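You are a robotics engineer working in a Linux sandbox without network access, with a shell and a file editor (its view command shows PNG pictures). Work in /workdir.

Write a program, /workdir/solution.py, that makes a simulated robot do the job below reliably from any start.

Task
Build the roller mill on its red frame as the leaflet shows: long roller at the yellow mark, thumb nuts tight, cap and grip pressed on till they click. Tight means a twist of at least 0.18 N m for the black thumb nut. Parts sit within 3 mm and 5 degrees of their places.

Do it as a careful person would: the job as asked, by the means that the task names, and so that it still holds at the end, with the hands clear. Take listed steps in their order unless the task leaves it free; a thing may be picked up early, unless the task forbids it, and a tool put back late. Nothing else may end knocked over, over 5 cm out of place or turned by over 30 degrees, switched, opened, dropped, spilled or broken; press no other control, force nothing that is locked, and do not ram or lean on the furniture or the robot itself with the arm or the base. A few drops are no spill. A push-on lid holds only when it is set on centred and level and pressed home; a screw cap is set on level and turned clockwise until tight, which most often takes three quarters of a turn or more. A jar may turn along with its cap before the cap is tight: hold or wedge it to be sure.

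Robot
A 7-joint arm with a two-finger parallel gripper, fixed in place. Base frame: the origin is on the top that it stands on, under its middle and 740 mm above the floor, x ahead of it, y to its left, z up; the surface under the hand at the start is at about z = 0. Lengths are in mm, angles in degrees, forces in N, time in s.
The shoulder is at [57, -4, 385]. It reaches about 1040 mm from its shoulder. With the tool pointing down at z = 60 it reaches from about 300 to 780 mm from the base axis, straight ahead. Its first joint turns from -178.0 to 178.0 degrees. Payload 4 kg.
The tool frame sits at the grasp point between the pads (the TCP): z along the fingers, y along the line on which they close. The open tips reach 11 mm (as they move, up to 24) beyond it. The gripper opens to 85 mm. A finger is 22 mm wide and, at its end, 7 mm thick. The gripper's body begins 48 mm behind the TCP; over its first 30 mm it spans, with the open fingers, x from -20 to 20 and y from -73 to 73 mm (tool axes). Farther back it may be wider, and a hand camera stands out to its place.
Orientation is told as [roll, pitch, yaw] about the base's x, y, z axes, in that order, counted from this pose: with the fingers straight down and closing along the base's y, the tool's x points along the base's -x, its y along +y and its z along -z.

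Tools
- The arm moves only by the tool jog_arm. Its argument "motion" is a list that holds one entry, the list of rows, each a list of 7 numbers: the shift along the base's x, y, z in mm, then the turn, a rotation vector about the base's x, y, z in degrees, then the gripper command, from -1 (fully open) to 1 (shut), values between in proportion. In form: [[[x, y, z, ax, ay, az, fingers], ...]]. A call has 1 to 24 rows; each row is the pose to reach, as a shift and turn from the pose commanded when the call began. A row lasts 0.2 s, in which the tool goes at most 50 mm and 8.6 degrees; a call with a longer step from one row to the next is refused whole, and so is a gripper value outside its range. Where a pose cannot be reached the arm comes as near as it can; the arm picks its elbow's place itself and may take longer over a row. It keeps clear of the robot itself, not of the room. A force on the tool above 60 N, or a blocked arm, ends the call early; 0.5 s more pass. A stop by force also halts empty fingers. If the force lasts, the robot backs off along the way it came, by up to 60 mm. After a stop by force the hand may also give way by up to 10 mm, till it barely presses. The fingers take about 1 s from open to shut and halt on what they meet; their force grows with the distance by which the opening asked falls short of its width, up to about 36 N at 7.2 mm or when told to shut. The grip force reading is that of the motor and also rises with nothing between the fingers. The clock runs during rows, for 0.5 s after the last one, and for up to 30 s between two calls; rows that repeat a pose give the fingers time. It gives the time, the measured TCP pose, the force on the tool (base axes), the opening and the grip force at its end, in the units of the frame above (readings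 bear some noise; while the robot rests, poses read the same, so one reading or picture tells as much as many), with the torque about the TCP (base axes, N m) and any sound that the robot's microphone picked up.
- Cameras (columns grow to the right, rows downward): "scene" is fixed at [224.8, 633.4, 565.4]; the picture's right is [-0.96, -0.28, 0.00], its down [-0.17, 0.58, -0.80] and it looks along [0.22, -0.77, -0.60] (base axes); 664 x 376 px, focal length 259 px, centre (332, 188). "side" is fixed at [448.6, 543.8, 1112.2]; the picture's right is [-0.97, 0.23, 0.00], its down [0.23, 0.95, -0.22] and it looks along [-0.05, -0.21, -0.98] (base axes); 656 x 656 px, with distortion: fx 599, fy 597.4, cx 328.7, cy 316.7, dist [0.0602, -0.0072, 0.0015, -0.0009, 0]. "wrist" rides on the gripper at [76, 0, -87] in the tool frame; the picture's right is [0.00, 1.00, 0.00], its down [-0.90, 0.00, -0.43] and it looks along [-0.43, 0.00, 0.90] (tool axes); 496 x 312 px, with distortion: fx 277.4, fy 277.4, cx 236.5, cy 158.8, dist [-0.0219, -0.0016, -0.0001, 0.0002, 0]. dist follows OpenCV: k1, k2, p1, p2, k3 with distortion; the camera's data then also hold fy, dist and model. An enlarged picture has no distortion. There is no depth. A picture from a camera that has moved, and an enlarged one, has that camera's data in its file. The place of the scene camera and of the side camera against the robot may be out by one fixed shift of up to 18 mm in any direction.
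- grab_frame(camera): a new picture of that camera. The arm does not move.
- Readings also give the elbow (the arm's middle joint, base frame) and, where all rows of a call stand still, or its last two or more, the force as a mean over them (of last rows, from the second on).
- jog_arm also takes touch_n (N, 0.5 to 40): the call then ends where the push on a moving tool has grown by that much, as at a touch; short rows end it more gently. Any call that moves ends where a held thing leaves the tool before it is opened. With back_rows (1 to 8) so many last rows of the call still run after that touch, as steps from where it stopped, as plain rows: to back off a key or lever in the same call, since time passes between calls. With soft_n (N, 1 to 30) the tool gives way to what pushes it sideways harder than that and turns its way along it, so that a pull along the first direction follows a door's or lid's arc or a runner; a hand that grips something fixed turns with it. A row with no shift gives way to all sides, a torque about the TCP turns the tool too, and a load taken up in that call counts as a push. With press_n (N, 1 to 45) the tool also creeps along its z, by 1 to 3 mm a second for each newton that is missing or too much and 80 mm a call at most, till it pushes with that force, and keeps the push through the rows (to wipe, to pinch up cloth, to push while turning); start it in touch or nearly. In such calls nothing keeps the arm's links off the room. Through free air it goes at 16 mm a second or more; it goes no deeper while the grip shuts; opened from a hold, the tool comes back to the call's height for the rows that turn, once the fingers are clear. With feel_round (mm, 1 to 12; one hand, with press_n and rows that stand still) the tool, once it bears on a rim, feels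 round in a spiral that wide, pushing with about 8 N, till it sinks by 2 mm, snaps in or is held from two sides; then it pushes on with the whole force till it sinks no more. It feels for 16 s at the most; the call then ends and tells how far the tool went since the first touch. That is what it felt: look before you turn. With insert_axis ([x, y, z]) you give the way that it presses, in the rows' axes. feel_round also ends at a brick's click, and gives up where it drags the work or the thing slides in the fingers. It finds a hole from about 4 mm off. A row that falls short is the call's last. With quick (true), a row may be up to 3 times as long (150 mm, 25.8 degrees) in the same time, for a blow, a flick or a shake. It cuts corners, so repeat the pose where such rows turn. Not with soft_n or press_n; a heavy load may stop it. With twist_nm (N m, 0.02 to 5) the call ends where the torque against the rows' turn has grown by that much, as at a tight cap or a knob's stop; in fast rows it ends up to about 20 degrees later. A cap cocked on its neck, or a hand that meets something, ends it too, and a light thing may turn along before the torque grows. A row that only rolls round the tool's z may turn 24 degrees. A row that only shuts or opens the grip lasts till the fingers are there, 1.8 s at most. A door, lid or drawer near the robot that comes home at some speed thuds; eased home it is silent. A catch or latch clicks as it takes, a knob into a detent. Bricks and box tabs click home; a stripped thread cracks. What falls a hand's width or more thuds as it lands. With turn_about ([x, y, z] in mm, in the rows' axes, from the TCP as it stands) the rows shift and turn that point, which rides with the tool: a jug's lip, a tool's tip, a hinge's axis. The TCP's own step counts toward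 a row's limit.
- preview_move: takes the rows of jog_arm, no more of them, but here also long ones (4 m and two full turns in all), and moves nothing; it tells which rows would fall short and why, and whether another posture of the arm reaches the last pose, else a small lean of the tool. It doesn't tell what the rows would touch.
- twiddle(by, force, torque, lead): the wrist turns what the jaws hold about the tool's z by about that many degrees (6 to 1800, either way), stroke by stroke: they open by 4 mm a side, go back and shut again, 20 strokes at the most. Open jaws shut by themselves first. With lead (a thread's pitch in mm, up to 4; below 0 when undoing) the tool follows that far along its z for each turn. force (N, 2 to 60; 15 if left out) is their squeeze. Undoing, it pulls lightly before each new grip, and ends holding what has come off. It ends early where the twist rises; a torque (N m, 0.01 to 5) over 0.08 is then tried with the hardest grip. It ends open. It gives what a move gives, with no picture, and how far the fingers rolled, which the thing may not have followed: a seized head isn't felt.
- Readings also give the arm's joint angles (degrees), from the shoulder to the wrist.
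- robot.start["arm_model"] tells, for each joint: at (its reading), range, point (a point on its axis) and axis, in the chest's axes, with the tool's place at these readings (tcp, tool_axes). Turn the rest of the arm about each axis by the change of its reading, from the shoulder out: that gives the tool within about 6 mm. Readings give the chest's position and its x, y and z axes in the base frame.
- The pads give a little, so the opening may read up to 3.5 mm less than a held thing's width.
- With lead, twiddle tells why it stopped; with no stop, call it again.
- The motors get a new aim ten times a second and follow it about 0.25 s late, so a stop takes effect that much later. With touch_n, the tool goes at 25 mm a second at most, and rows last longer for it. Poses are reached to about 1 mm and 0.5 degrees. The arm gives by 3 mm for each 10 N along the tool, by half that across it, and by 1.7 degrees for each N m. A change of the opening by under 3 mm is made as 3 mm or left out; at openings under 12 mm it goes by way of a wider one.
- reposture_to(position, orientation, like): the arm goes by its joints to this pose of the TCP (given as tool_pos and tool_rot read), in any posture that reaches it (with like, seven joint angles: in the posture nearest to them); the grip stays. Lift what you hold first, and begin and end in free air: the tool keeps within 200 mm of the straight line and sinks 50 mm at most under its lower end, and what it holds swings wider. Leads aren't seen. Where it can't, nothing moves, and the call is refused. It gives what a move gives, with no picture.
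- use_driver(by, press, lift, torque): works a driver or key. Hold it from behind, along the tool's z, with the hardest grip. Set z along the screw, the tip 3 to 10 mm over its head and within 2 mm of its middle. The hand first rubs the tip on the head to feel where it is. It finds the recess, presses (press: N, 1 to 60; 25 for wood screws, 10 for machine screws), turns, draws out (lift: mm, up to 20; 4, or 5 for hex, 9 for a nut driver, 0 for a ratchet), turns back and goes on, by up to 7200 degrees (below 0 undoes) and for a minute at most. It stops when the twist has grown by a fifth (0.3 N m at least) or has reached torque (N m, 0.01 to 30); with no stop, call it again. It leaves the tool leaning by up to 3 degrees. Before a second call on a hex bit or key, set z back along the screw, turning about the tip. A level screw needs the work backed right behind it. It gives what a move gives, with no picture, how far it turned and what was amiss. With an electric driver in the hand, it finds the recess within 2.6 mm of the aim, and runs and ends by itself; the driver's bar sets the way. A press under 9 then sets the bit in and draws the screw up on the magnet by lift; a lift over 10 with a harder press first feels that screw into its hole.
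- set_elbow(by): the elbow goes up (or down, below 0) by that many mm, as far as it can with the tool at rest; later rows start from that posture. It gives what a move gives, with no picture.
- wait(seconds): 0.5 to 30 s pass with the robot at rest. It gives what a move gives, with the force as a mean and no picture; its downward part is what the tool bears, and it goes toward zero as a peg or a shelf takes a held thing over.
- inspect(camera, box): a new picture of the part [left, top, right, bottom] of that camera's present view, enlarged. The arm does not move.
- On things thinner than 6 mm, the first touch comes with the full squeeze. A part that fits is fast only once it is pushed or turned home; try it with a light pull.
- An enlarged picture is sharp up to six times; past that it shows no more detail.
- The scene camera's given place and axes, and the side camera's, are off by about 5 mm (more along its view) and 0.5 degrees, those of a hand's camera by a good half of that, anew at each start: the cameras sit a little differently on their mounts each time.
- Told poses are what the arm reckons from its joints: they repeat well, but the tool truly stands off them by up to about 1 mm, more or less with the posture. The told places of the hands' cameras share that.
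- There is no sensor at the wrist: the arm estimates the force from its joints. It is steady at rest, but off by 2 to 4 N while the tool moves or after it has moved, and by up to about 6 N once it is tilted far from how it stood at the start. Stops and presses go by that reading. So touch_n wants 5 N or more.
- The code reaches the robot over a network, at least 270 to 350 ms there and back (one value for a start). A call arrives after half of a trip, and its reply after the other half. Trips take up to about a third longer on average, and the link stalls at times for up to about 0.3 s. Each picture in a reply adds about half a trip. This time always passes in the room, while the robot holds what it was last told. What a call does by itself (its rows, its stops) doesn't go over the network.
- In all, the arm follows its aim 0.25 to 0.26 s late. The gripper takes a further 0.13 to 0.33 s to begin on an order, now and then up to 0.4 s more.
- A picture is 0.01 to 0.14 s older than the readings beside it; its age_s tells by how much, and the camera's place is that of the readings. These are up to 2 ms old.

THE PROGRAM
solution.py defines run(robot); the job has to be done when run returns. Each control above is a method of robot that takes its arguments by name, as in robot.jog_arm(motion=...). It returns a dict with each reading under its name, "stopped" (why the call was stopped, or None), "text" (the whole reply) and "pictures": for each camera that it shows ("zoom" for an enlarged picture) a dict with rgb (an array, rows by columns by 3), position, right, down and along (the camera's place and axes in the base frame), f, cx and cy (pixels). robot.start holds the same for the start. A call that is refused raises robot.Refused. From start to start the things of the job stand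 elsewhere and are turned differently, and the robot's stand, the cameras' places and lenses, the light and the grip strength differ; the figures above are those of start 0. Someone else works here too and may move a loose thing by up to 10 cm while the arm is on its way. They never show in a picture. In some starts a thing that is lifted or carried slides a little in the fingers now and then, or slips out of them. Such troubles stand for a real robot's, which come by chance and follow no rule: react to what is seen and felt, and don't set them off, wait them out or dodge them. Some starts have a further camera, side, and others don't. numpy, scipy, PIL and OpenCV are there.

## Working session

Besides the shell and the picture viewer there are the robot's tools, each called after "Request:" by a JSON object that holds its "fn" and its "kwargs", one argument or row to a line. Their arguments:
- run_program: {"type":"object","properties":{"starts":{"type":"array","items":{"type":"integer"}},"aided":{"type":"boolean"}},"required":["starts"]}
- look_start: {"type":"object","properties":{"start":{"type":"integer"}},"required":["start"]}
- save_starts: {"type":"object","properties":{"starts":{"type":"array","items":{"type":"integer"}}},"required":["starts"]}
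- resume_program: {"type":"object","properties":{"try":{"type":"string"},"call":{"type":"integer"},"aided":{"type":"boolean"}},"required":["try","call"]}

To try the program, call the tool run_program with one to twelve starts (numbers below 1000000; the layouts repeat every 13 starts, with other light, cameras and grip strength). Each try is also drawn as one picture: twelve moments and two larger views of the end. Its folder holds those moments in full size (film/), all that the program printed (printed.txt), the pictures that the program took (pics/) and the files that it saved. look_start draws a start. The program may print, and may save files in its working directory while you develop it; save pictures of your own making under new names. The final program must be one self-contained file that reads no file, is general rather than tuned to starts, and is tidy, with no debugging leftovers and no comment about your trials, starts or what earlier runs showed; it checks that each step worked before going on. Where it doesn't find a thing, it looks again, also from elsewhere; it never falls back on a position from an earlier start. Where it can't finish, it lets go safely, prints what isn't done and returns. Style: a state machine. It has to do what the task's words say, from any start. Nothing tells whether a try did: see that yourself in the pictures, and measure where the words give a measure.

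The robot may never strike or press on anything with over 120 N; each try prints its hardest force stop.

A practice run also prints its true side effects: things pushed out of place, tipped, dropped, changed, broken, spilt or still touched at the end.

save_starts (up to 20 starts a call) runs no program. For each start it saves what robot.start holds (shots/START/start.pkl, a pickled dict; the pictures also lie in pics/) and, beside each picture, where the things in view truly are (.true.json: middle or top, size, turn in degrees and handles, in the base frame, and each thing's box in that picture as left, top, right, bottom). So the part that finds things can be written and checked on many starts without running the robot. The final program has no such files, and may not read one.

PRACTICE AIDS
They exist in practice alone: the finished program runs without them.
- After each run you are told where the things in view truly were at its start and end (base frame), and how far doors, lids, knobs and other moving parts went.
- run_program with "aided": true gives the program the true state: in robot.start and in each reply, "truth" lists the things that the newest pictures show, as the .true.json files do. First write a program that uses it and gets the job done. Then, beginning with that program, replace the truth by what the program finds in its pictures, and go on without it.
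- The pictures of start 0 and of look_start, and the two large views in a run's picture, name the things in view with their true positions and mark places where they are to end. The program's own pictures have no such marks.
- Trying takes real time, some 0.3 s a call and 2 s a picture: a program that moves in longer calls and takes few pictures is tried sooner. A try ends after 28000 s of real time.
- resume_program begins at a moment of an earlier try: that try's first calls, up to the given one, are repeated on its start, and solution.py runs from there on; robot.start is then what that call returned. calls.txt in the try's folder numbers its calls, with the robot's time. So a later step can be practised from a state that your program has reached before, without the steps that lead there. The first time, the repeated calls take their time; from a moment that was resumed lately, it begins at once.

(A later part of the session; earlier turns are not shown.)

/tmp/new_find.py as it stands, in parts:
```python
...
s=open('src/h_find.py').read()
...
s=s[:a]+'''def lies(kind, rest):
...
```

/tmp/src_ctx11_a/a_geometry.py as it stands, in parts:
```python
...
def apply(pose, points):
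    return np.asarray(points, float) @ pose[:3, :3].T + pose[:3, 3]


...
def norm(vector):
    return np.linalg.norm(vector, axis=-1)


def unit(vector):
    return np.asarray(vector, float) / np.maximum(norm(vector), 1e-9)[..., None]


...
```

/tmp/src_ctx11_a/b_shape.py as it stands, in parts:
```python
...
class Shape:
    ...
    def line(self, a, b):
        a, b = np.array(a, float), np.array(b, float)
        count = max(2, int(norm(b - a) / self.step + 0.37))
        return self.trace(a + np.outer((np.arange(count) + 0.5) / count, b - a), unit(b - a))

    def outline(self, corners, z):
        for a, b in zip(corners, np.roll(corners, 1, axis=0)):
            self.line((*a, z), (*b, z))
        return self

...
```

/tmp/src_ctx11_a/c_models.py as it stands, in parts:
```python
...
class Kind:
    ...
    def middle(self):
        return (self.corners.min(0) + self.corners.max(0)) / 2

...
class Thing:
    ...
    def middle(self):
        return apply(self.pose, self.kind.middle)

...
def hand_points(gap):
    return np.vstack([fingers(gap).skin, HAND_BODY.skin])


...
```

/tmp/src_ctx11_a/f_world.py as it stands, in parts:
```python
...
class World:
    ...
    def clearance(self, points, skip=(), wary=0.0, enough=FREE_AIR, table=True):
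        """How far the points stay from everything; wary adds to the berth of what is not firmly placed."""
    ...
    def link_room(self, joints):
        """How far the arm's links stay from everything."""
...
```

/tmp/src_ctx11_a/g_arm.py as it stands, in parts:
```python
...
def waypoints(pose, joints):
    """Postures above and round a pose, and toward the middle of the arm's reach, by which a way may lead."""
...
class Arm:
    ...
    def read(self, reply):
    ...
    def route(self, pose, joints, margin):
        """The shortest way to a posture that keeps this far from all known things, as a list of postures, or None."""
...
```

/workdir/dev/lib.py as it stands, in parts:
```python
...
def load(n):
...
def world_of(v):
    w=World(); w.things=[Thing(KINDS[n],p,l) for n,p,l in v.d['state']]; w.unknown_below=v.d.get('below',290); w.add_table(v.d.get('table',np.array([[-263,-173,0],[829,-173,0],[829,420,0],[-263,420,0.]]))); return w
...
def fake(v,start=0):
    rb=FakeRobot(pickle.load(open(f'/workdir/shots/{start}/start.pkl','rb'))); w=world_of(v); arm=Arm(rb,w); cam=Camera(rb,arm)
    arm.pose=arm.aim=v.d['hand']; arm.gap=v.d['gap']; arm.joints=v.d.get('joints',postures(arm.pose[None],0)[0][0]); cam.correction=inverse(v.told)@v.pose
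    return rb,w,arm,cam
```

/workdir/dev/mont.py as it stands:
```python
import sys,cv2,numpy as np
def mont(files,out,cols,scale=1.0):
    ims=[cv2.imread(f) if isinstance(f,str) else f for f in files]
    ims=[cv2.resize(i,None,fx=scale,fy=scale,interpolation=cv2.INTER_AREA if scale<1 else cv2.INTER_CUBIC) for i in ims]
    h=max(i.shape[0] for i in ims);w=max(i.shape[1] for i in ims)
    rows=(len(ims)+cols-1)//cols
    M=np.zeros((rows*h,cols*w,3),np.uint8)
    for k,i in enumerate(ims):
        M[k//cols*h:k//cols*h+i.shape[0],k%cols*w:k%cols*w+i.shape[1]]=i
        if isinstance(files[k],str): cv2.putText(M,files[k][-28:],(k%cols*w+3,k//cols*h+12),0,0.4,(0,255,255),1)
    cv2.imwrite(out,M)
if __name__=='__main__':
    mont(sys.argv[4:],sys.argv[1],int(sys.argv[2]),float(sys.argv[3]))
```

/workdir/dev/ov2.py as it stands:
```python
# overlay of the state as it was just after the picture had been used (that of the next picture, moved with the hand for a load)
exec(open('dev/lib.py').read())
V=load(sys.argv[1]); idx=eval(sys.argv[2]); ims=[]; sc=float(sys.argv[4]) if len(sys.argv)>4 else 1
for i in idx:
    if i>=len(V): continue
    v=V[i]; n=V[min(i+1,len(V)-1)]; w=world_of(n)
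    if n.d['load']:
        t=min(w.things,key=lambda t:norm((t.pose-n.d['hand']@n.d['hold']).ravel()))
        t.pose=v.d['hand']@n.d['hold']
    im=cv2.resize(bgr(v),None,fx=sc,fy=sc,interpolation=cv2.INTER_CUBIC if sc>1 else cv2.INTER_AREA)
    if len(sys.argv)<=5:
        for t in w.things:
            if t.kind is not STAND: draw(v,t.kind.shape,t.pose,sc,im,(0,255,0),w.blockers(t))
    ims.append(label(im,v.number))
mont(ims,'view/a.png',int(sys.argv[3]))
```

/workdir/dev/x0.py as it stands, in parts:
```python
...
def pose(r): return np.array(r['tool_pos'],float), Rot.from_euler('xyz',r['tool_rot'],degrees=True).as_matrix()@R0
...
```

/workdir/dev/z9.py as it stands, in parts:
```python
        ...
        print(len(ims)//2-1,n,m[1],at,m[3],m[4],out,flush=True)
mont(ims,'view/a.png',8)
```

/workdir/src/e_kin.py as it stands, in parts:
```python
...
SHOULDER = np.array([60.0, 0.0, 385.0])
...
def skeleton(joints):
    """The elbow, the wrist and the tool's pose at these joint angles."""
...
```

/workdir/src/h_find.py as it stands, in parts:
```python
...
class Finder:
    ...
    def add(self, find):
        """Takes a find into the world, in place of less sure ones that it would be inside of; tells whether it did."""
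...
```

```bash
cd /workdir; export OMP_NUM_THREADS=1; cat > /tmp/r1.py <<'E'
exec(open('dev/lib.py').read())
V=load('38_72'); v=V[75]; rb,w,arm,cam=fake(v)
print([(t.kind.name,t.middle.round(),round(t.tilt)) for t in w.things]); print(w.unknown_below,w.walls, w.table)
n=V[76]; w.things=world_of(n).things
arm.hold=n.d['hold']; arm.load=min(w.things,key=lambda t:norm((t.pose-arm.pose@arm.hold).ravel()))
q=np.array([36.22,39.57,0.,102.95,0.59,37.3,-37.22]); pose=skeleton(q)[2]
pts=arm.outline()[::2]
for name,qq,h in (('start',arm.joints,arm.pose),('goal',q,pose)):
    print(name,qq,h[:3,3],w.clearance(apply(h,pts),(arm.load,),table=False),w.link_room(qq))
for a,b in ((arm.pose,arm.joints),(pose,q)):
    W=waypoints(a,b); print(len(W))
    for each in W[:14]:
        h=skeleton(each)[2]; print(h[:3,3].round(),each.round(),round(w.clearance(apply(h,pts),(arm.load,),table=False),1),round(w.link_room(each),1))
print(arm.route(pose,q,14))
E
python /tmp/r1.py
```

```text
[('stand', array([  0.,  40., 750.]), 0), ('frame', array([391., 270.,  63.]), 0), ('leaflet', array([381., -44.,  97.]), 32), ('tray', array([662., 315.,  25.]), 0), ('washer', array([696., 373.,  39.]), 0), ('washer', array([692., 318.,  39.]), 0), ('spacer tube', array([750., 370.,  65.]), 0), ('spacer tube', array([747., 315.,  65.]), 0), ('cheek panel', array([694., 258., 100.]), 0), ('cheek panel', array([743., 255.,  65.]), 0), ('long roller', array([657., 167.,  69.]), 0), ('crank', array([408., 424.,  18.]), 0), ('short roller', array([578., 165.,  59.]), 0), ('gear', array([161., 402.,  10.]), 0), ('bush', array([408., 270.,  29.]), 0), ('cap', array([328., 392.,   7.]), 0), ('bush', array([537., 294.,   9.]), 180), ('thumb nut', array([304., 455.,   8.]), 0), ('bush', array([365., 372.,   9.]), 180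), ('bush', array([374., 270.,  29.]), 0), ('thumb nut', array([ 66., 457.,   8.]), 0), ('gear', array([-61., 326.,  10.]), 0), ('bearing plate', array([ 91., 302.,   6.]), 0), ('grip', array([-128.,  350.,   11.]), 90)]
0.0 [[  -0.      1.      0.    191.57]
 [   1.      0.      0.    239.12]
 [  -1.     -0.     -0.   1113.32]] [[1113.38 -187.9     0.  ]
 [1103.83  210.26    0.  ]
 [ 820.21  506.46    0.  ]
 [ 207.45  512.33    0.  ]
 [ 162.66  512.28    0.  ]
 [ -29.94  510.32    0.  ]
 [-201.07  508.45    0.  ]
 [-203.06  506.1     0.  ]
 [-233.81  469.7     0.  ]
 [-237.78  465.      0.  ]
 [-238.77  463.83    0.  ]
 [-239.01  439.73    0.  ]
 [-239.23  349.27    0.  ]
 [-238.49  -13.8     0.  ]
 [-238.04 -116.6     0.  ]
 [-236.76 -118.22    0.  ]
 [-232.89 -123.11    0.  ]
 [-227.7  -129.66    0.  ]
 [-219.85 -139.59   -0.  ]
 [-218.53 -141.26    0.  ]
 [ 550.09 -189.96    0.  ]
 [ 564.34 -190.32    0.  ]
 [ 584.06 -190.81    0.  ]
 [ 586.85 -190.88    0.  ]
 [ 589.64 -190.95    0.  ]
 [ 764.07 -191.31    0.  ]
 [1097.65 -190.85    0.  ]
 [1111.64 -190.13    0.  ]
 [1112.51 -189.01    0.  ]]
start [ 22.7  67.3   1.8  41.7  -1.6  71.1 -25.8] [694.2 258.4 134.9] 18.0 18.0
goal [ 36.22  39.57   0.   102.95   0.59  37.3  -37.22] [431.94 271.26 150.38] 18.0 18.0
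116
[694. 258. 160.] [ 23.  66.   2.  40.  -2.  74. -26.] 18.0 18.0
[694. 258. 195.] [ 23.  64.   2.  38.  -2.  78. -26.] 18.0 18.0
[694. 258. 245.] [ 23.  62.   2.  33.  -1.  85. -26.] 18.0 18.0
[694. 258. 305.] [ 22.  62.   2.  21.  -1.  97. -26.] 18.0 18.0
[621. 231. 160.] [ 23.  54.   2.  68.  -2.  59. -26.] 18.0 18.0
[621. 231. 195.] [ 23.  51.   2.  66.  -1.  63. -26.] 18.0 18.0
[621. 231. 245.] [ 23.  48.   2.  63.  -1.  69. -26.] 18.0 18.0
[621. 231. 305.] [ 23.  45.   2.  57.  -1.  78. -26.] 18.0 18.0
[621. 231. 385.] [ 23.  44.   2.  44.  -1.  92. -26.] 18.0 18.0
[450. 167. 160.] [ 24.  36.   2. 109.  -2.  35. -26.] 18.0 18.0
[450. 167. 195.] [ 24.  32.   2. 108.  -1.  41. -26.] 18.0 18.0
[450. 167. 245.] [ 24.  27.   2. 105.  -1.  49. -27.] 18.0 18.0
[450. 167. 305.] [ 25.  22.   2.  99.  -1.  59. -27.] 18.0 18.0
[450. 167. 385.] [ 25.  17.   2.  90.  -0.  73. -27.] 18.0 18.0
152
[431. 272. 175.] [ 36.  37.   0. 102.   1.  41. -37.] 18.0 18.0
[431. 272. 210.] [ 36.  33.   0. 100.   0.  46. -37.] 18.0 18.0
[431. 272. 260.] [ 36.  29.   0.  97.   0.  54. -37.] 18.0 18.0
[431. 272. 320.] [ 36.  25.   0.  91.   0.  64. -37.] 18.0 18.0
[431. 272. 400.] [ 36.  21.   0.  81.   0.  77. -37.] 18.0 18.0
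[431. 272. 500.] [ 36.  20.   0.  64.   0.  95. -37.] 18.0 18.0
[424. 267. 175.] [ 36.  36.   0. 104.   1.  40. -37.] 18.0 18.0
[424. 267. 210.] [ 36.  32.   0. 102.   1.  45. -37.] 18.0 18.0
[424. 267. 260.] [ 36.  28.   0.  98.   0.  53. -37.] 18.0 18.0
[424. 267. 320.] [ 36.  24.   0.  93.   0.  63. -37.] 18.0 18.0
[424. 267. 400.] [ 36.  20.   0.  83.   0.  77. -37.] 18.0 18.0
[424. 267. 500.] [ 36.  19.   0.  66.   0.  95. -37.] 18.0 18.0
[406. 256. 175.] [ 37.  34.   0. 108.   1.  38. -38.] 18.0 18.0
[406. 256. 210.] [ 37.  30.   0. 106.   1.  43. -38.] 18.0 18.0
[array([ 22.7,  67.3,   1.8,  41.7,  -1.6,  71.1, -25.8]), array([ 40.61,  39.01,   0.  ,  95.94,   0.52,  44.9 , -41.51]), array([ 36.22,  39.57,   0.  , 102.95,   0.59,  37.3 , -37.22])]
```

```bash
cd /workdir; grep -n "REFUSED" -B1 runs/038_start*/log.txt | cut -c1-220 | head -40; grep -n -i "refus" runs/038_start72/calls.txt | head
```

```text
runs/038_start64/log.txt-815-[1362]    read 1630.1 [364.9 -17.3 420.9] F [-2.4  0.7  0.3] gap 85.2  
runs/038_start64/log.txt:816:[1362]   REFUSED [ 13.3   5.2   2.7 100.7  14.1  82.8 -70.6] -> [ -23.15  -17.      0.    120.96   27.17  105.69 -136.42]
--
runs/038_start65/log.txt-1075-[2314]   travel 2 legs to [ -84.2  -183.19  357.44] [-75.71  -8.49  60.   121.37  -3.78  68.08 116.68] [[-116.0, -151.0, 388.0]]
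runs/038_start65/log.txt:1076:[2325]   REFUSED [-79.4  -1.6  63.7 128.3 -12.7  61.3 -49.9] -> [-82.98 -10.26  60.   115.96  -1.32  75.65 122.48]
--
runs/038_start65/log.txt-1107-[2394]   travel 3 legs to [657.58 175.61 265.87] [  1.79  37.2    0.   114.48  59.82 -35.88 -30.04] [[-127.0, -71.0, 316.0], [464.0, 125.0, 376.0]]
runs/038_start65/log.txt:1108:[2402]   REFUSED [-88.   -3.6  39.1 130.2  18.7  60.   56.3] -> [-91.29 -10.2   39.1  134.47  23.57  61.03  56.56]
--
runs/038_start66/log.txt-380-[699]    read 633.9 [221.4  83.2 401.1] F [ 2.1 -1.7 -0.3] gap 84.8  
runs/038_start66/log.txt:381:[699]   REFUSED [ 30.1   8.9 -16.8 108.8  11.5  96.    3.7] -> [ -22.87  -17.19    0.    121.11   27.04  105.84 -136.65]
--
runs/038_start72/log.txt-167-[505]   travel 2 legs to [381.09 271.88 100.7 ] [ 33.57  58.     0.    81.18  -9.73  69.3  -12.68] [[412.0, 305.0, 211.0]]
runs/038_start72/log.txt:168:[506]   REFUSED [ 39.1  82.6  -3.6  24.1  27.8  52.3 128.3] -> [ 34.42  52.85   0.    67.56  -9.5   87.71 -16.52]
--
runs/038_start72/log.txt-170-[530]    read 318.4 [735.  491.1 111.9] F [-0.2  1.1 -0.3] gap 21.9  
runs/038_start72/log.txt:171:[531]   REFUSED [ 42.6  79.   -3.   26.7  28.2  54.4 125. ] -> [ 12.83  54.09   0.    75.86 -13.73  77.01 -21.38]
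--
runs/038_start74/log.txt-115-[417]    read 216.4 [266.2  83.5 363.3] F [-0.4 -0.9 -0.4] gap 85.1  
runs/038_start74/log.txt:116:[418]   REFUSED [ 16.1  -8.3  -9.8 122.4   3.1  66.3 -13.6] -> [-37.1   -7.78 -19.93 122.77   6.07  65.84 -58.56]
runs/038_start74/log.txt-117-[419]   travel 1 legs to [  84.65 -213.33  357.45] [-26.01 -17.16  30.   129.42  22.44  66.18 -94.31] []
runs/038_start74/log.txt:118:[419]   REFUSED [ 16.1  -8.3  -9.8 122.4   3.1  66.3 -13.6] -> [-26.01 -17.16  30.   129.42  22.44  66.18 -94.31]
runs/038_start74/log.txt-119-[419]   travel 1 legs to [  83.77 -209.11  357.45] [ -67.15   -7.3     0.    124.19   11.9    68.26 -117.77] []
runs/038_start74/log.txt:120:[420]   REFUSED [ 16.1  -8.3  -9.8 122.4   3.1  66.3 -13.6] -> [-25.53  -7.8   -4.9  123.3    7.5   67.28 -65.69]
--
runs/038_start74/log.txt-144-[468]    read 283.3 [ 296.5 -234.1  409.6] F [ 0.5 -0.3 -1.7] gap 85.1  
runs/038_start74/log.txt:145:[468]   REFUSED [ -20.9    4.2    1.1  107.2   25.8   73.7 -106.5] -> [-38.45  -8.36   0.   109.57  25.49  76.28 -87.14]
--
runs/038_start74/log.txt-1024-[1827]    read 2069.2 [ 156.2 -139.5  364.6] F [-0.5 -0.1  0.9] gap 85.1  
runs/038_start74/log.txt:1025:[1827]   REFUSED [  -9.   -15.8    0.3  133.3   24.6   73.6 -120.3] -> [ -34.72  -15.48    0.    136.14   28.94   60.52 -100.01]
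--
runs/038_start74/log.txt-1033-[1835]    read 2082.4 [328.4  51.  372.5] F [ 1.7 -0.2  0.3] gap 85.1  
runs/038_start74/log.txt:1034:[1836]   REFUSED [ 18.2  -9.6  -0.5 122.9   8.6  57.2 -42.8] -> [-34.4   -9.52  15.   123.25  13.45  65.6    3.7 ]
```

```bash
cd /workdir; export OMP_NUM_THREADS=1; cat > /tmp/r2.py <<'E'
exec(open('dev/lib.py').read())
import re
seen=set()
for f in sorted(glob.glob('runs/03[0-8]_*/log.txt')):
    for m in re.finditer(r'REFUSED \[(.*?)\] -> \[(.*?)\]',open(f).read()):
        a,b=(np.array(x.split(),float) for x in m.groups())
        S=[skeleton(q) for q in np.linspace(a,b,21)]; P=np.array([s[2][:3,3] for s in S])
        d=norm(P-SHOULDER)
        if d[-1]<160 or b[1]<-18: continue
        key=tuple(np.rint(np.r_[a,b]/15))
        if key in seen: continue
        seen.add(key)
        dev=norm(np.cross(P-P[0],unit(P[-1]-P[0]))).max()
        hp=hand_points(85)[::5]; hd=min(norm(apply(s[2],hp)[:,:2]-SHOULDER[:2]).min() for s in S[-1:])
        print(f[5:16],a.round(),b.round(),P[-1].round(),'sink',round(min(P[0,2],P[-1,2])-P[:,2].min()),'dev',round(dev),'dmin',round(d.min()),round(d[-1]),'hand',round(hd))
E
python /tmp/r2.py | tail -42 | cut -c1-200
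```

```text
031_start20 [67. 64.  2. 83. 61. 61. 38.] [  37.   61.    0.   74.   38.   66. -136.] [576. 170. 117.] sink 0 dev 11 dmin 605 605 hand 468
032_start46 [ 39.  82.  -3.  25.  28.  52. 128.] [ 34.  53.   0.  67. -10.  88. -17.] [413. 305. 210.] sink 0 dev 35 dmin 498 498 hand 433
032_start46 [ 43.  79.  -2.  28.  28.  54. 124.] [ 13.  55.   0.  75. -14.  78. -22.] [480. 170. 160.] sink 19 dev 70 dmin 506 506 hand 413
032_start48 [-102.   -4.   32.  127.   23.   73. -136.] [-106.  -13.    0.  134.   28.   47.  -72.] [-109. -214.  350.] sink 9 dev 20 dmin 205 275 hand 122
032_start48 [-102.   -4.   32.  127.   23.   73. -136.] [ -90.   -9.   32.  131.   22.   77. -147.] [-92. -43. 350.] sink 0 dev 2 dmin 162 162 hand 82
032_start48 [-102.   -4.   32.  127.   23.   73. -136.] [-105.  -12.   32.  126.   27.   80. -133.] [-137.    2.  380.] sink 0 dev 1 dmin 197 197 hand 116
033_start57 [ 20.  -5.  -3. 121.  -2.  57.  18.] [-30. -13.   0. 128. -13.  61.  76.] [275. -54. 357.] sink 0 dev 16 dmin 224 224 hand 137
037_start61 [-94.   2.  36. 125.  11.  63.  44.] [-105.  -14.   30.  128.   -3.   57.   56.] [ -90. -186.  357.] sink 0 dev 7 dmin 235 241 hand 151
037_start61 [-83.  -6.  30. 123.   4.  62.  52.] [-103.  -13.    0.  126.    0.   67.   43.] [  15. -191.  363.] sink 0 dev 3 dmin 197 197 hand 133
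037_start61 [-82. -10.  33. 135. -12.  50. -98.] [ -99.  -12.    0.  103.   -0.   90. -121.] [  24. -222.  485.] sink 0 dev 12 dmin 235 246 hand 148
037_start61 [-82. -10.  33. 135. -12.  50. -98.] [ -92.    6.   30.  137.   25.   71. -152.] [-91. -10. 318.] sink 27 dev 29 dmin 159 165 hand 73
037_start61 [-85.  -5.  33. 122.   3.  62.  -3.] [-87. -11.  33. 127.   7.  63.  -4.] [ -71. -174.  348.] sink 0 dev 1 dmin 221 221 hand 157
037_start61 [-58. -12.  33. 124.   7.  67. -32.] [-43. -16.  33. 117.   9.  76. -47.] [  69. -219.  408.] sink 0 dev 2 dmin 220 220 hand 160
037_start61 [-53.  -5.  11. 103.  -0.  87. -82.] [-100.  -14.   30.  105.   -7.   91.  -71.] [ -46. -181.  478.] sink 0 dev 28 dmin 229 229 hand 133
037_start62 [  54.   64.  -55.  139.  -52.  -51. -107.] [ 66.  75. -30. 111. -76. -97.   4.] [358. 389. 109.] sink 34 dev 57 dmin 489 562 hand 339
038_start64 [ 13.   5.   3. 101.  14.  83. -71.] [ -23.  -17.    0.  121.   27.  106. -136.] [  41. -139.  474.] sink 0 dev 47 dmin 166 166 hand 47
038_start65 [-79.  -2.  64. 128. -13.  61. -50.] [-83. -10.  60. 116.  -1.  76. 122.] [-116. -151.  388.] sink 0 dev 4 dmin 230 232 hand 162
038_start65 [-88.  -4.  39. 130.  19.  60.  56.] [-91. -10.  39. 134.  24.  61.  57.] [-127.  -71.  316.] sink 0 dev 1 dmin 212 212 hand 120
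038_start66 [ 30.   9. -17. 109.  12.  96.   4.] [ -23.  -17.    0.  121.   27.  106. -137.] [  40. -137.  474.] sink 0 dev 71 dmin 156 165 hand 45
038_start72 [ 39.  83.  -4.  24.  28.  52. 128.] [ 34.  53.   0.  68. -10.  88. -17.] [412. 305. 211.] sink 0 dev 33 dmin 497 497 hand 432
038_start74 [ 16.  -8. -10. 122.   3.  66. -14.] [-37.  -8. -20. 123.   6.  66. -59.] [261. -94. 360.] sink 0 dev 18 dmin 223 223 hand 151
038_start74 [ 16.  -8. -10. 122.   3.  66. -14.] [-26. -17.  30. 129.  22.  66. -94.] [  85. -213.  358.] sink 0 dev 81 dmin 213 217 hand 127
038_start74 [ 16.  -8. -10. 122.   3.  66. -14.] [-26.  -8.  -5. 123.   8.  67. -66.] [ 245. -109.  360.] sink 0 dev 22 dmin 216 216 hand 143
038_start74 [ -21.    4.    1.  107.   26.   74. -106.] [-38.  -8.   0. 110.  25.  76. -87.] [ 189. -266.  460.] sink 0 dev 6 dmin 305 305 hand 197
038_start74 [  -9.  -16.    0.  133.   25.   74. -120.] [ -35.  -15.    0.  136.   29.   61. -100.] [ 125. -203.  350.] sink 0 dev 4 dmin 171 216 hand 108
038_start74 [ 18. -10.  -0. 123.   9.  57. -43.] [-34. -10.  15. 123.  13.  66.   4.] [ 161. -214.  368.] sink 0 dev 53 dmin 237 237 hand 166
```

```bash
cd /workdir; grep -n "" runs/038_start72/calls.txt | sed -n 150,175p | tr '\n' ';'; grep -n "read 31[0-9]\.\|read 30[0-9]\." runs/038_start72/log.txt | cut -c1-120; sed -n 165,175p runs/038_start72/log.txt | cut -c1-250
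```

```text
150:150 341.4 s reposture_to;151:151 345.3 s reposture_to;152:152 346.6 s wait;153:153 346.9 s inspect;154:154 348.3 s jog_arm;155:155 351.6 s jog_arm;156:156 354.0 s jog_arm;157:157 356.1 s jog_arm;158:158 357.4 s wait;159:159 357.8 s inspect;160:160 359.6 s reposture_to;161:161 362.4 s reposture_to;162:162 363.8 s wait;163:163 364.1 s inspect;164:164 364.8 s inspect;165:165 368.2 s inspect;166:166 368.8 s inspect;167:167 371.6 s jog_arm;168:168 373.0 s wait;169:169 374.2 s jog_arm;170:170 375.6 s wait;171:171 377.0 s jog_arm;172:172 378.4 s wait;173:173 378.7 s inspect;174:174 381.8 s jog_arm;175:175 383.8 s jog_arm;161:[496]    read 301.5 [766.6 459.4  34.1] F [0.1 0.6 0.9] gap 34.8  
162:[498]    read 303.9 [766.6 459.6  34.4] F [0.2 0.5 1.4] gap 21.9  
163:[500]    read 307.4 [766.5 459.8  82.2] F [-0.9  0.1  0.8] gap 21.9  
164:[501]    read 308.7 [766.4 459.8  81.8] F [-0.9  0.1  0.7] gap 21.9  
170:[530]    read 318.4 [735.  491.1 111.9] F [-0.2  1.1 -0.3] gap 21.9  
[502]   load 64 bush match 0.72 by [ 0.49 -0.01 -0.18] [-0.06 -0.46  0.15] gap 21.9 F 0.7
[502] STATE FIT bush at the other side
[505]   travel 2 legs to [381.09 271.88 100.7 ] [ 33.57  58.     0.    81.18  -9.73  69.3  -12.68] [[412.0, 305.0, 211.0]]
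[506]   REFUSED [ 39.1  82.6  -3.6  24.1  27.8  52.3 128.3] -> [ 34.42  52.85   0.    67.56  -9.5   87.71 -16.52]
[526]   travel 3 legs to [381.07 268.06 100.7 ] [ 25.98  54.55   0.    90.93 -22.09  59.57 -25.32] [[735.0, 492.0, 112.0], [480.0, 170.0, 161.0]]
[530]    read 318.4 [735.  491.1 111.9] F [-0.2  1.1 -0.3] gap 21.9  
[531]   REFUSED [ 42.6  79.   -3.   26.7  28.2  54.4 125. ] -> [ 12.83  54.09   0.    75.86 -13.73  77.01 -21.38]
[531] STATE PUT_DOWN bush at the other side
[532]   travel 2 legs to [496.5  395.24  64.7 ] [51.43 79.42  0.   34.66 17.85 89.86 34.84] [[496.0, 396.0, 90.0]]
[536]    read 324.7 [495.9 396.1  90.1] F [ 0.5 -0.5  1.6] gap 21.9  
[537]    read 325.9 [496.8 395.8  65. ] F [ 0.1  0.  -0.3] gap 21.9  
```

```bash
cd /workdir; grep " 308.7 s\| 309.[0-9] s" runs/038_start72/calls.txt; cat > solution.py <<'E'
import numpy as np
from scipy.spatial.transform import Rotation
E
cat src/a_* src/e_* > solution.py; cat >> solution.py <<'E'
DOWN = np.diag([-1.0, 1.0, -1.0])
def run(robot):
    a=np.array(robot.start["joint angles"]); print(a)
    b=np.array([34.42,52.85,0.,67.56,-9.5,87.71,-16.52])
    def go(q):
        pose=skeleton(q)[2]
        angles = Rotation.from_matrix(pose[:3, :3] @ DOWN).as_euler("xyz", degrees=True)
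        try:
            r=robot.reposture_to(position=pose[:3, 3].tolist(), orientation=angles.tolist(), like=q.tolist()); print('ok',q.round(),r["joint angles"])
        except robot.Refused as e: print('refused',q.round(),e)
    go(b); go((a+b)/2); go(b)
E
grep -n "" runs/038_start72/calls.txt | sed -n 136,142p
```

```text
138 308.7 s wait
139 309.1 s inspect
136:136 303.9 s jog_arm
137:137 307.4 s jog_arm
138:138 308.7 s wait
139:139 309.1 s inspect
140:140 318.4 s reposture_to
141:141 324.7 s reposture_to
142:142 325.9 s reposture_to
```

Request:
{"fn": "resume_program", "kwargs": {
  "try": "038_start72",
  "call": 138
}}

```text
start 72: the program ran to its end; ended at 319 s after 3 calls; force stops 0; side effects: mm bush high b is still touched; picture: runs/039_start72/film.png
truly, at the start (base frame, mm): bronze bush middle [365.0, 373.0, 9.0], turned 88.0 degrees; bronze bush middle [536.0, 294.0, 9.0], turned 145.0 degrees; long drive roller middle [656.0, 167.0, 69.0], turned 33.0 degrees; roller washer middle [696.0, 374.0, 39.0], turned 176.0 degrees; spacer tube middle [751.0, 370.0, 65.0], turned 176.0 degrees; cheek panel middle [743.0, 255.0, 65.0], turned 176.0 degrees; roller gear middle [161.0, 403.0, 10.0], turned -103.0 degrees; bronze bush middle [751.0, 176.0, 9.0], turned 20.0 degrees; bronze bush middle [774.0, 460.0, 9.0], turned -94.0 degrees; short idler roller middle [577.0, 166.0, 60.0], turned 13.0 degrees; roller washer middle [692.0, 319.0, 39.0], turned 176.0 degrees; spacer tube middle [747.0, 315.0, 65.0], turned 176.0 degrees; cheek panel middle [693.0, 259.0, 65.0], turned 176.0 degrees; roller gear middle [-61.0, 326.0, 10.0], turned -62.0 degrees; bearing plate middle [90.0, 301.0, 6.0], turned -170.0 degrees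; crank arm middle [408.0, 425.0, 18.0], turned 70.0 degrees
truly, at the end (base frame, mm): bronze bush middle [365.0, 373.0, 9.0], turned 88.0 degrees; bronze bush middle [536.0, 294.0, 9.0], turned 145.0 degrees; long drive roller middle [656.0, 167.0, 69.0], turned 33.0 degrees; roller washer middle [696.0, 374.0, 39.0], turned 176.0 degrees; spacer tube middle [751.0, 370.0, 65.0], turned 176.0 degrees; cheek panel middle [743.0, 255.0, 65.0], turned 176.0 degrees; roller gear middle [161.0, 403.0, 10.0], turned -103.0 degrees; bronze bush middle [407.0, 270.0, 29.0], turned 50.0 degrees; bronze bush middle [405.0, 303.0, 186.0], turned 101.0 degrees; short idler roller middle [577.0, 166.0, 60.0], turned 13.0 degrees; roller washer middle [692.0, 319.0, 39.0], turned 176.0 degrees; spacer tube middle [747.0, 315.0, 65.0], turned 176.0 degrees; cheek panel middle [693.0, 259.0, 65.0], turned 176.0 degrees; roller gear middle [-61.0, 326.0, 10.0], turned -62.0 degrees; bearing plate middle [90.0, 301.0, 6.0], turned -170.0 degrees; crank arm middle [408.0, 425.0, 18.0], turned 70.0 degrees
[ 39.1  82.6  -3.6  24.1  27.8  52.3 128.3]
refused [ 34.  53.   0.  68. -10.  88. -17.] it found no way there; nothing moved
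ok [37. 68. -2. 46.  9. 70. 56.] [36.7, 67.7, -2.1, 45.9, 9.6, 70.0, 55.9]
ok [ 34.  53.   0.  68. -10.  88. -17.] [34.4, 52.9, 0.0, 67.2, -9.5, 88.1, -16.6]
```

```bash
cd /workdir; export OMP_NUM_THREADS=1; cat > /tmp/r3.py <<'E'
exec(open('dev/lib.py').read())
import re
A=[];R=[]
for f in sorted(glob.glob('runs/03[0-8]_*/log.txt')):
    L=open(f).read().splitlines()
    for i,l in enumerate(L):
        m=re.search(r'travel (\d+) legs to \[([^\]]*)\] \[([^\]]*)\]',l)
        if m and not any('REFUSED' in x or 'TROUBLE' in x for x in L[i+1:i+2+2*int(m[1])]): A.append(np.array(m[3].split(),float))
        m=re.search(r'REFUSED \[(.*?)\] -> \[(.*?)\]',l)
        if m:
            b=np.array(m[2].split(),float)
            if norm(skeleton(b)[2][:3,3]-SHOULDER)>185 and b[1]<30: R.append(b)
import matplotlib; matplotlib.use('Agg'); import matplotlib.pyplot as P
fig,ax=P.subplots(1,2,figsize=(12,6))
for Q,c in ((A,'g'),(R,'r')):
    E=np.array([skeleton(q)[0] for q in Q]); E=E[E[:,2]>690]
    ax[0].plot(E[:,0],E[:,1],c+'.',ms=3); ax[1].plot(norm(E[:,:2]-(-5,165)),E[:,2],c+'.',ms=3)
ax[0].plot([-5,-58],[165,170],'ko'); ax[0].axis('equal'); ax[0].grid(); ax[1].grid(); fig.savefig('view/a.png',dpi=80)
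E
python /tmp/r3.py
```

```text
Traceback (most recent call last):
  File "/tmp/r3.py", line 13, in <module>
    import matplotlib; matplotlib.use('Agg'); import matplotlib.pyplot as P
    ^^^^^^^^^^^^^^^^^
ModuleNotFoundError: No module named 'matplotlib'
```

View /workdir/view/a.png

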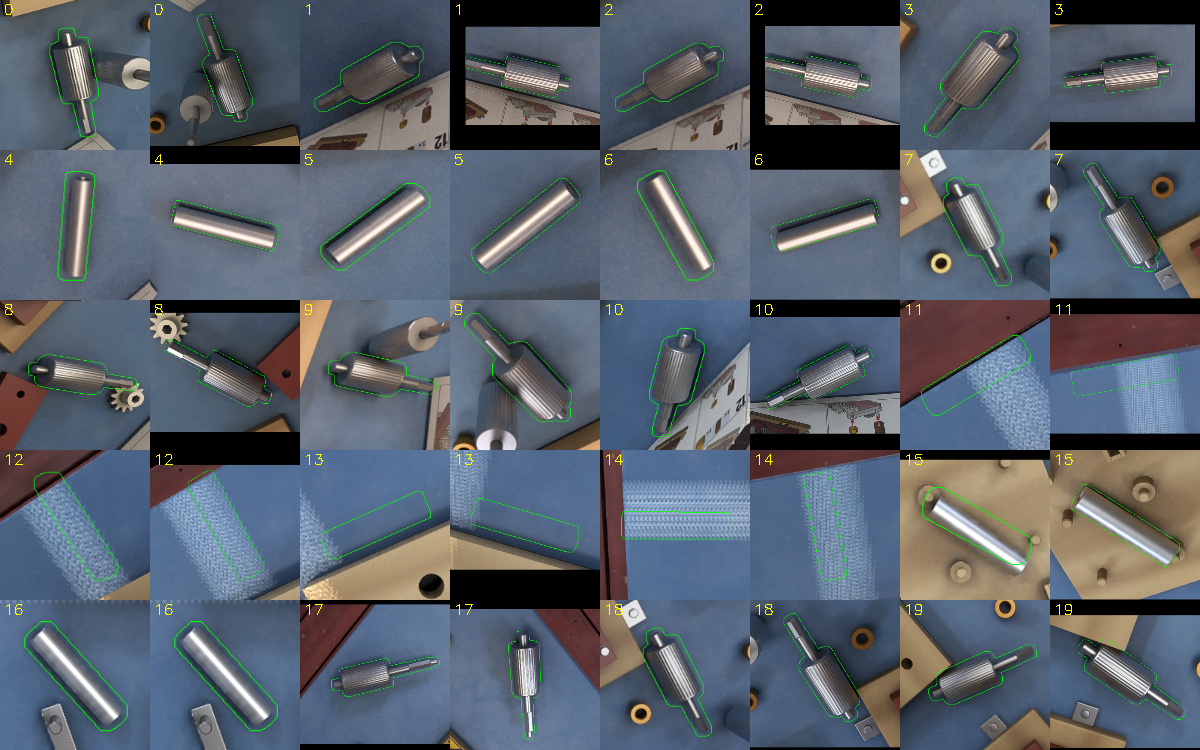

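```bash
cd /workdir; export OMP_NUM_THREADS=1; sed -i '/^import matplotlib/,$d' /tmp/r3.py; cat >> /tmp/r3.py <<'E'
im=np.full((600,600,3),255,np.uint8)
px=lambda p:(int(300+p[0]),int(400-p[1]))
for x in range(-300,301,50): cv2.line(im,px((x,-300)),px((x,500)),(225,225,225),1); cv2.line(im,px((-300,x+100)),px((300,x+100)),(225,225,225),1)
for Q,c in ((A,(0,160,0)),(R,(0,0,255))):
    for q in Q:
        e=skeleton(q)[0]
        if e[2]>720: cv2.circle(im,px(e),2,c,-1)
cv2.circle(im,px((-5,165)),48,(0,0,0),1); cv2.circle(im,px((-58,170)),30,(0,0,0),1); cv2.circle(im,px((60,0)),3,(255,0,0),-1)
cv2.imwrite('view/a.png',im)
E
python /tmp/r3.py
```

```text
(no output)
```

View /workdir/view/a.png

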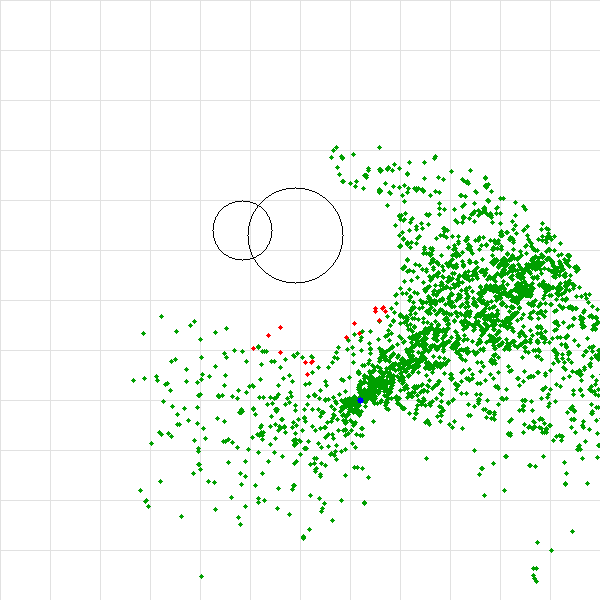

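```bash
cd /workdir; cat > dev/tr.sh <<'E'
#!/bin/bash
# tr.sh RUN_START pattern before after [width]
grep -v "    read \|  travel\|settle\|  mill " runs/$1/log.txt | grep -m ${6:-9} "$2" -B $3 -A $4 | cut -c1-${5:-170}
E
chmod +x dev/tr.sh; dev/tr.sh 038_start64 "TROUBLE the gear" 14 14; echo; dev/tr.sh 038_start70 "TROUBLE" 9 14; echo;  dev/tr.sh 038_start73 "TROUBLE" 8 3
```

```text
[1244] STATE TAKE gear on the long roller
[1249]   upended 0.18 as it is 0.79
[1249]   refit 156 gear match 0.79 by [ 0.92  0.57 -0.01] [0.   0.   0.08]
[1255]   load 157 gear match 0.69 by [-0.13  0.01  0.01] [-0.09  0.1   0.17] gap 18.8 F 0.9
[1255] STATE FIT gear on the long roller
[1260]   load 158 gear match 0.7 by [ 0.03  0.04 -0.07] [-0.1  -0.09  0.01] gap 18.8 F 0.3
[1263]   sight 160 long roller match 0.81 by [-0.39 -0.11  0.  ] -0.42
[1275]   lowered to [ 0.3   0.02 11.12] above 10.5 F [-2.5  2.3  0. ]
[1275]   turn shaft by 17.33
[1283]   lowered to [ 0.07 -0.01  0.31] above 0 F [-3.9  1.3 -0.1]
[1285] STATE CHECK gear on the long roller
[1286]   check 162 gear match 0.19 by [-0.3   0.03  0.  ] [-0.03  0.06 -0.98]
[1290]   check 164 gear match 0.24 by [-0.07 -0.15 -0.08] [-0.02  0.   -0.83]
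[1295]   check 166 gear match 0.21 by [-0.16 -0.32 -0.11] [-0.1   0.29  0.41]
[1295] TROUBLE the gear on the long roller does not sit in its place 
[1295] STATE RECOVER gear on the long roller
[1295] STATE FIND_PARTS gear on the long roller
[1318]   identify 171 [ 635.79 -157.84   10.  ] [('gear', 90, 0.17), ('gear', 90, 0.11), ('gear', 130, 0.07), ('gear', 0, 0.04), ('gear', 130, 0.0)]
[1332]   identify 174 [ 217.91 -112.26   10.  ] [('gear', 130, 0.39), ('gear', 130, 0.1), ('gear', 180, 0.02), ('gear', 0, 0.01), ('gear', 90, 0.01)]
[1362]   REFUSED [ 13.3   5.2   2.7 100.7  14.1  82.8 -70.6] -> [ -23.15  -17.      0.    120.96   27.17  105.69 -136.42]
[1369]   identify 181 [ 637.43 -155.27   10.  ] [('gear', 90, 0.22), ('gear', 90, 0.13), ('gear', 0, 0.0), ('gear', 130, 0.0), ('gear', 130, 0.0)]
[1377]   identify 183 [ 634.59 -158.57   10.  ] [('gear', 130, 0.13), ('gear', 130, 0.11), ('gear', 0, 0.08), ('gear', 180, 0.05), ('gear', 180, 0.03)]
[1396]   seat search 185 0.75 [ 0.07 -0.66 -0.35]
[1396] STATE PLAN gear on the long roller
[1396]   plan gear [407.59 219.85 133.43] tilt 0.15 lean 0.15 direct Care(wary=6, room=0.8, air=18.0, drops=(0, 1))
[1396] STATE TAKE gear on the long roller
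[1404]   upended 0.19 as it is 0.75
[1404]   refit 186 gear match 0.75 by [-0.19  0.07  0.03] [ -0.05  -0.06 -30.04]
[1404] STATE PLAN gear on the long roller

[1358]   plan grip [330.96 258.58  20.05] tilt 0.0 lean 7.5 direct Care(wary=6, room=0.8, air=18.0, drops=(0, 1))
[1358] STATE TAKE grip
[1367]   upended 0.39 as it is 0.71
[1367]   refit 169 grip match 0.71 by [ 0.73  0.14 -0.05] [ 0.   -0.    0.02]
[1374]   load 170 grip match 0.63 by [-0.53  0.01  0.31] [-0.09 -0.07  0.05] gap 21.2 F -0.2
[1374] STATE FIT grip
[1379]   load 171 grip match 0.63 by [ 0.06 -0.04 -0.03] [ 0.1   0.1  -0.05] gap 21.2 F -1.0
[1391]   sight 173 crank match 0.68 by [ 0.21  0.22 -0.44] -0.34
[1409]   lowered to [ 3.    0.47 18.1 ] above 2 F [4.7 2.9 3.2]
[1409] TROUBLE the part would not go in 
[1409] STATE RECOVER grip
[1427]   load 175 grip match 0.58 by [-0.05 -0.    0.06] [ 0.08  0.07 -0.04] gap 21.2 F -1.7
[1427] STATE FIT grip
[1431]   load 176 grip match 0.62 by [-0.    0.01 -0.01] [-0.02 -0.02  0.01] gap 21.2 F -1.9
[1442]   sight 178 crank match 0.64 by [-0.36  0.22 -0.12] -0.08
[1460]   lowered to [1.24 0.59 3.82] above 2 F [0.5 0.1 3.7]
[1520]   load poor 180 0.27
[1532]   load 180 grip match 0.56 by [ 0.05 -0.   -0.87] [ -0.13 -11.36  -0.03] gap 21.6 F 2.0
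[1555] STATE CHECK grip
[1558]   check 182 grip match 0.78 by [ 2.51  0.46 -4.06] [0.33 5.81 0.03]
[1558] STATE PLAN grip
[1558]   plan cap [553.14 102.15   6.65] tilt 0.0 lean 0.0 direct Care(wary=6, room=0.8, air=18.0, drops=(0, 1))
[1558] STATE TAKE cap
[1562]   upended 0.66 as it is 0.86

[463] STATE FIT cheek panel at the marked side
[471]   load 68 cheek panel match 0.81 by [-0.08 -0.01  0.13] [-0.06  0.09 -0.09] gap 50.0 F 1.3
[472]   sight 70 frame match 0.71 by [ 0.07 -0.06  0.  ] 0.0
[482]   lowered to [-0.32 -0.47 -0.49] above 0 F [ 2.9 -0.8  1.7]
[485] STATE CHECK cheek panel at the marked side
[487]   check 72 cheek panel match 0.79 by [-2.23 -0.29 -0.87] [-0.   -3.12 -0.17]
[493]   check 74 cheek panel match 0.68 by [-1.93 -0.42 -0.09] [ 0.11 -3.42  0.38]
[499]   check 76 cheek panel match 0.8 by [-2.1  -0.23 -0.68] [-0.02 -2.98 -0.1 ]
[499] TROUBLE the cheek panel at the marked side does not sit in its place 
[499] STATE RECOVER cheek panel at the marked side
[499] STATE FIND_PARTS cheek panel at the marked side
[499] STATE PLAN cheek panel at the marked side
--
[510] STATE FIT cheek panel at the marked side
[513]   load 79 cheek panel match 0.83 by [-0.05  0.01  0.03] [-0.02  0.02 -0.05] gap 50.0 F 1.1
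[515]   sight 81 frame match 0.63 by [-0.19 -0.07  0.  ] -0.0
[522]   lowered to [-0.51  0.02 -0.07] above 0 F [ 3.3 -1.6  2.2]
[525] STATE CHECK cheek panel at the marked side
[526]   check 83 cheek panel match 0.84 by [-2.66  0.39 -1.15] [-0.   -3.21 -0.19]
[533]   check 85 cheek panel match 0.69 by [-1.97  0.   -0.2 ] [-0.   -3.68  0.33]
[539]   check 87 cheek panel match 0.78 by [-2.16  0.41 -0.57] [-0.1  -3.09 -0.06]
[539] TROUBLE the cheek panel at the marked side does not sit in its place 
[539] STATE RECOVER cheek panel at the marked side
[539] STATE FIND_PARTS cheek panel at the marked side
[539] STATE PLAN cheek panel at the marked side
```

```bash
cd /workdir; grep -H "review" runs/038_*/log.txt | grep -v STATE | cut -c1-100; dev/tr.sh 038_start66 "TROUBLE the bush is" 7 0 150; echo; dev/tr.sh 038_start75 "TROUBLE there is" 5 16 150 | grep -v identify
```

```text
runs/038_start64/log.txt:[1800]   review 0.69 -0.44 3.12
runs/038_start65/log.txt:[3825]   review 0.65 -0.2 1.25
runs/038_start66/log.txt:[3862]   review 0.66 -0.33 2.61
runs/038_start67/log.txt:[1751]   review 0.68 0.24 1.08
runs/038_start68/log.txt:[1980]   review 0.59 -0.05 0.48
runs/038_start69/log.txt:[1729]   review 0.68 0.15 2.39
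runs/038_start70/log.txt:[1637]   review 0.7 -0.38 2.54
runs/038_start71/log.txt:[2174]   review 0.63 0.47 2.88
runs/038_start73/log.txt:[1851]   review 0.63 0.22 1.05
runs/038_start75/log.txt:[3638]   review 0.6 -0.42 0.8
[1825]   second look 310 319 bush [466.05 259.82  19.9 ] tilt 87.97 score 0.28 from 0.28
[1825] found bush [319.81 179.95  24.71] 90.0 0.43 
[1825] STATE PLAN upper bush on the short roller
[1851]   plan bush [319.81 179.95  24.71] tilt 90.0 lean 45.0 stage Care(wary=6, room=0.8, air=18.0, drops=(0, 1, 2.5, 4))
[1851] STATE TAKE upper bush on the short roller
[1864]   upended 0.19 as it is 0.15
[1864]   refit 320 bush match 0.19 by [16.39 -5.22 -0.  ] [-179.99    1.47    0.  ]
[1864] TROUBLE the bush is no longer there 
--
[1963]   identify 344 [327.37 211.68 125.56] [('bush', 73, 0.62), ('bush', 90, 0.31), ('bush', 73, 0.19), ('bush', 90, 0.14), ('bush', 180, 0.0)]
[1972]   second look 343 345 bush [286.05 197.51  23.64] tilt 73.0 score 0.51 from 0.79
[1972] found bush [286.05 197.51  23.64] 73.0 0.51 
[1972] STATE PLAN upper bush on the short roller
[1977]   plan bush [286.05 197.51  23.64] tilt 73.0 lean 5.5 stage Care(wary=6, room=0.8, air=18.0, drops=(0, 1, 2.5, 4))
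[1977] STATE TAKE upper bush on the short roller
[1985]   refit 346 bush match 0.13 by [3.54 7.93 0.  ] [0.   0.   0.57]
[1985] TROUBLE the bush is no longer there 
--
[2450]   second look 459 469 bush [745.47 210.94  38.06] tilt 73.0 score 0.23 from 0.22
[2457]   second look 464 470 bush [732.62 208.72  30.9 ] tilt 68.58 score 0.29 from 0.22
[2457] found bush [673.5  221.55  50.04] 73.0 0.35 
[2457] STATE PLAN upper bush on the short roller
[2458]   plan bush [673.5  221.55  50.04] tilt 73.0 lean 5.5 stage Care(wary=6, room=0.8, air=18.0, drops=(0, 1, 2.5, 4))
[2458] STATE TAKE upper bush on the short roller
[2464]   refit 471 bush match 0.06 by [-2.95 -8.71  0.  ] [-0.    0.    0.22]
[2464] TROUBLE the bush is no longer there 

[2480] STATE CHECK spacer tube at the other side
[2482]   check 363 cheek panel match 0.65 by [ 0.1  -0.04  0.07] [ 0.01  0.33 -0.26]
[2483]   check 364 cheek panel match 0.73 by [-0.13 -0.32 -0.03] [0.05 0.24 0.09]
[2484]   check 365 spacer tube match 0.64 by [ 0.8   0.37 -0.23] [ 0.09 -0.03 -0.  ]
[2484] STATE PLAN spacer tube at the other side
[2484] TROUBLE there is no bearing plate that the hand can take 
[2484] STATE RECOVER bearing plate
[2485] STATE FIND_PARTS bearing plate
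[2496] found bearing plate [386.27  96.83   6.16] 0.0 0.63 
[2496] STATE PLAN bearing plate
[2499]   plan bearing plate [386.27  96.83   6.16] tilt 0.0 lean 0.0 direct Care(wary=6, room=0.8, air=18.0, drops=(0, 1))
[2499] STATE TAKE bearing plate
[2505]   refit 369 bearing plate match 0.84 by [ 0.76 -0.24 -0.03] [-0.    0.    0.01]
[2512]   load 370 bearing plate match 0.82 by [0.2  0.06 0.46] [-0.12  0.15  0.13] gap 56.0 F -3.9
[2512] STATE FIT bearing plate
[2522]   load 371 bearing plate match 0.81 by [-0.01  0.08 -0.05] [-0.09 -0.06 -0.08] gap 56.0 F -3.7
[2524]   sight 373 frame match 0.0 by [0. 0. 0.] 0.0
[2538]   lowered to [ 0.11 -0.51  0.44] above 0 F [-0.8 -1.7 -3.6]
[2542] STATE CHECK bearing plate
[2543]   check 375 bearing plate match 0.82 by [-0.18 -0.28  0.16] [ 0.01  0.03 -0.01]
[2543] STATE PLAN bearing plate
```

```bash
cd /workdir; export OMP_NUM_THREADS=1; grep "bearing plate \[" runs/038_start75/log.txt | head -5 | cut -c1-150; grep "found\|  plan\|TROUBLE" runs/038_start66/log.txt | sed -n '/upper bush on the short/,$p;/TROUBLE the part slipped/p' | head -3; grep -n "found bush\|  plan bush\|TROUBLE" runs/038_start66/log.txt | tail -16 | cut -c1-130; python dev/ov2.py 38_66 "[296,297,298,320,343,345,346,471]" 4 0.62
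```

```text
[334]   second look 30 34 bearing plate [374.82 120.28  28.01] tilt 90.0 score 0.0 from 0.43
[352]   second look 28 35 bearing plate [363.82 120.86  27.98] tilt 90.0 score 0.02 from 0.43
[1345]   second look 189 194 bearing plate [390.35 221.27  36.15] tilt 0.0 score 0.5 from 0.53
[1364]   second look 185 195 bearing plate [390.23 221.35  36.12] tilt 0.0 score 0.48 from 0.53
[1382]   second look 183 196 bearing plate [390.34 218.5   24.85] tilt 6.23 score 0.5 from 0.53
[583] TROUBLE the part slipped out of the fingers 
[906] TROUBLE the part slipped out of the fingers 
[1457] TROUBLE the part slipped out of the fingers 
925:[1438]   plan bush [644.29 418.7    9.1 ] tilt 0.0 lean 0.0 direct Care(wary=6, room=0.8, air=18.0, drops=(0, 1))
944:[1457] TROUBLE the part slipped out of the fingers 
1100:[1825] found bush [319.81 179.95  24.71] 90.0 0.43 
1102:[1851]   plan bush [319.81 179.95  24.71] tilt 90.0 lean 45.0 stage Care(wary=6, room=0.8, air=18.0, drops=(0, 1, 2.5, 4))
1112:[1864] TROUBLE the bush is no longer there 
1190:[1972] found bush [286.05 197.51  23.64] 73.0 0.51 
1192:[1977]   plan bush [286.05 197.51  23.64] tilt 73.0 lean 5.5 stage Care(wary=6, room=0.8, air=18.0, drops=(0, 1, 2.5, 4))
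1200:[1985] TROUBLE the bush is no longer there 
1522:[2457] found bush [673.5  221.55  50.04] 73.0 0.35 
1524:[2458]   plan bush [673.5  221.55  50.04] tilt 73.0 lean 5.5 stage Care(wary=6, room=0.8, air=18.0, drops=(0, 1, 2.5, 4))
1531:[2464] TROUBLE the bush is no longer there 
1830:[2943] found bush [619.76 456.71   8.92] 180.0 0.31 
1832:[2964]   plan bush [619.76 456.71   8.92] tilt 180.0 lean 22.5 stage Care(wary=6, room=0.8, air=18.0, drops=(0, 1, 2.5, 4))
1874:[3029] found bush [592.22 107.4   10.99] 90.0 0.64 
1876:[3030]   plan bush [592.22 107.4   10.99] tilt 90.0 lean 22.5 stage Care(wary=6, room=0.8, air=18.0, drops=(0, 1, 2.5, 4))
1904:[3067]   plan bush [590.88 104.19   9.  ] tilt 0.0 lean 0.0 direct Care(wary=6, room=0.8, air=18.0, drops=(0, 1))
```

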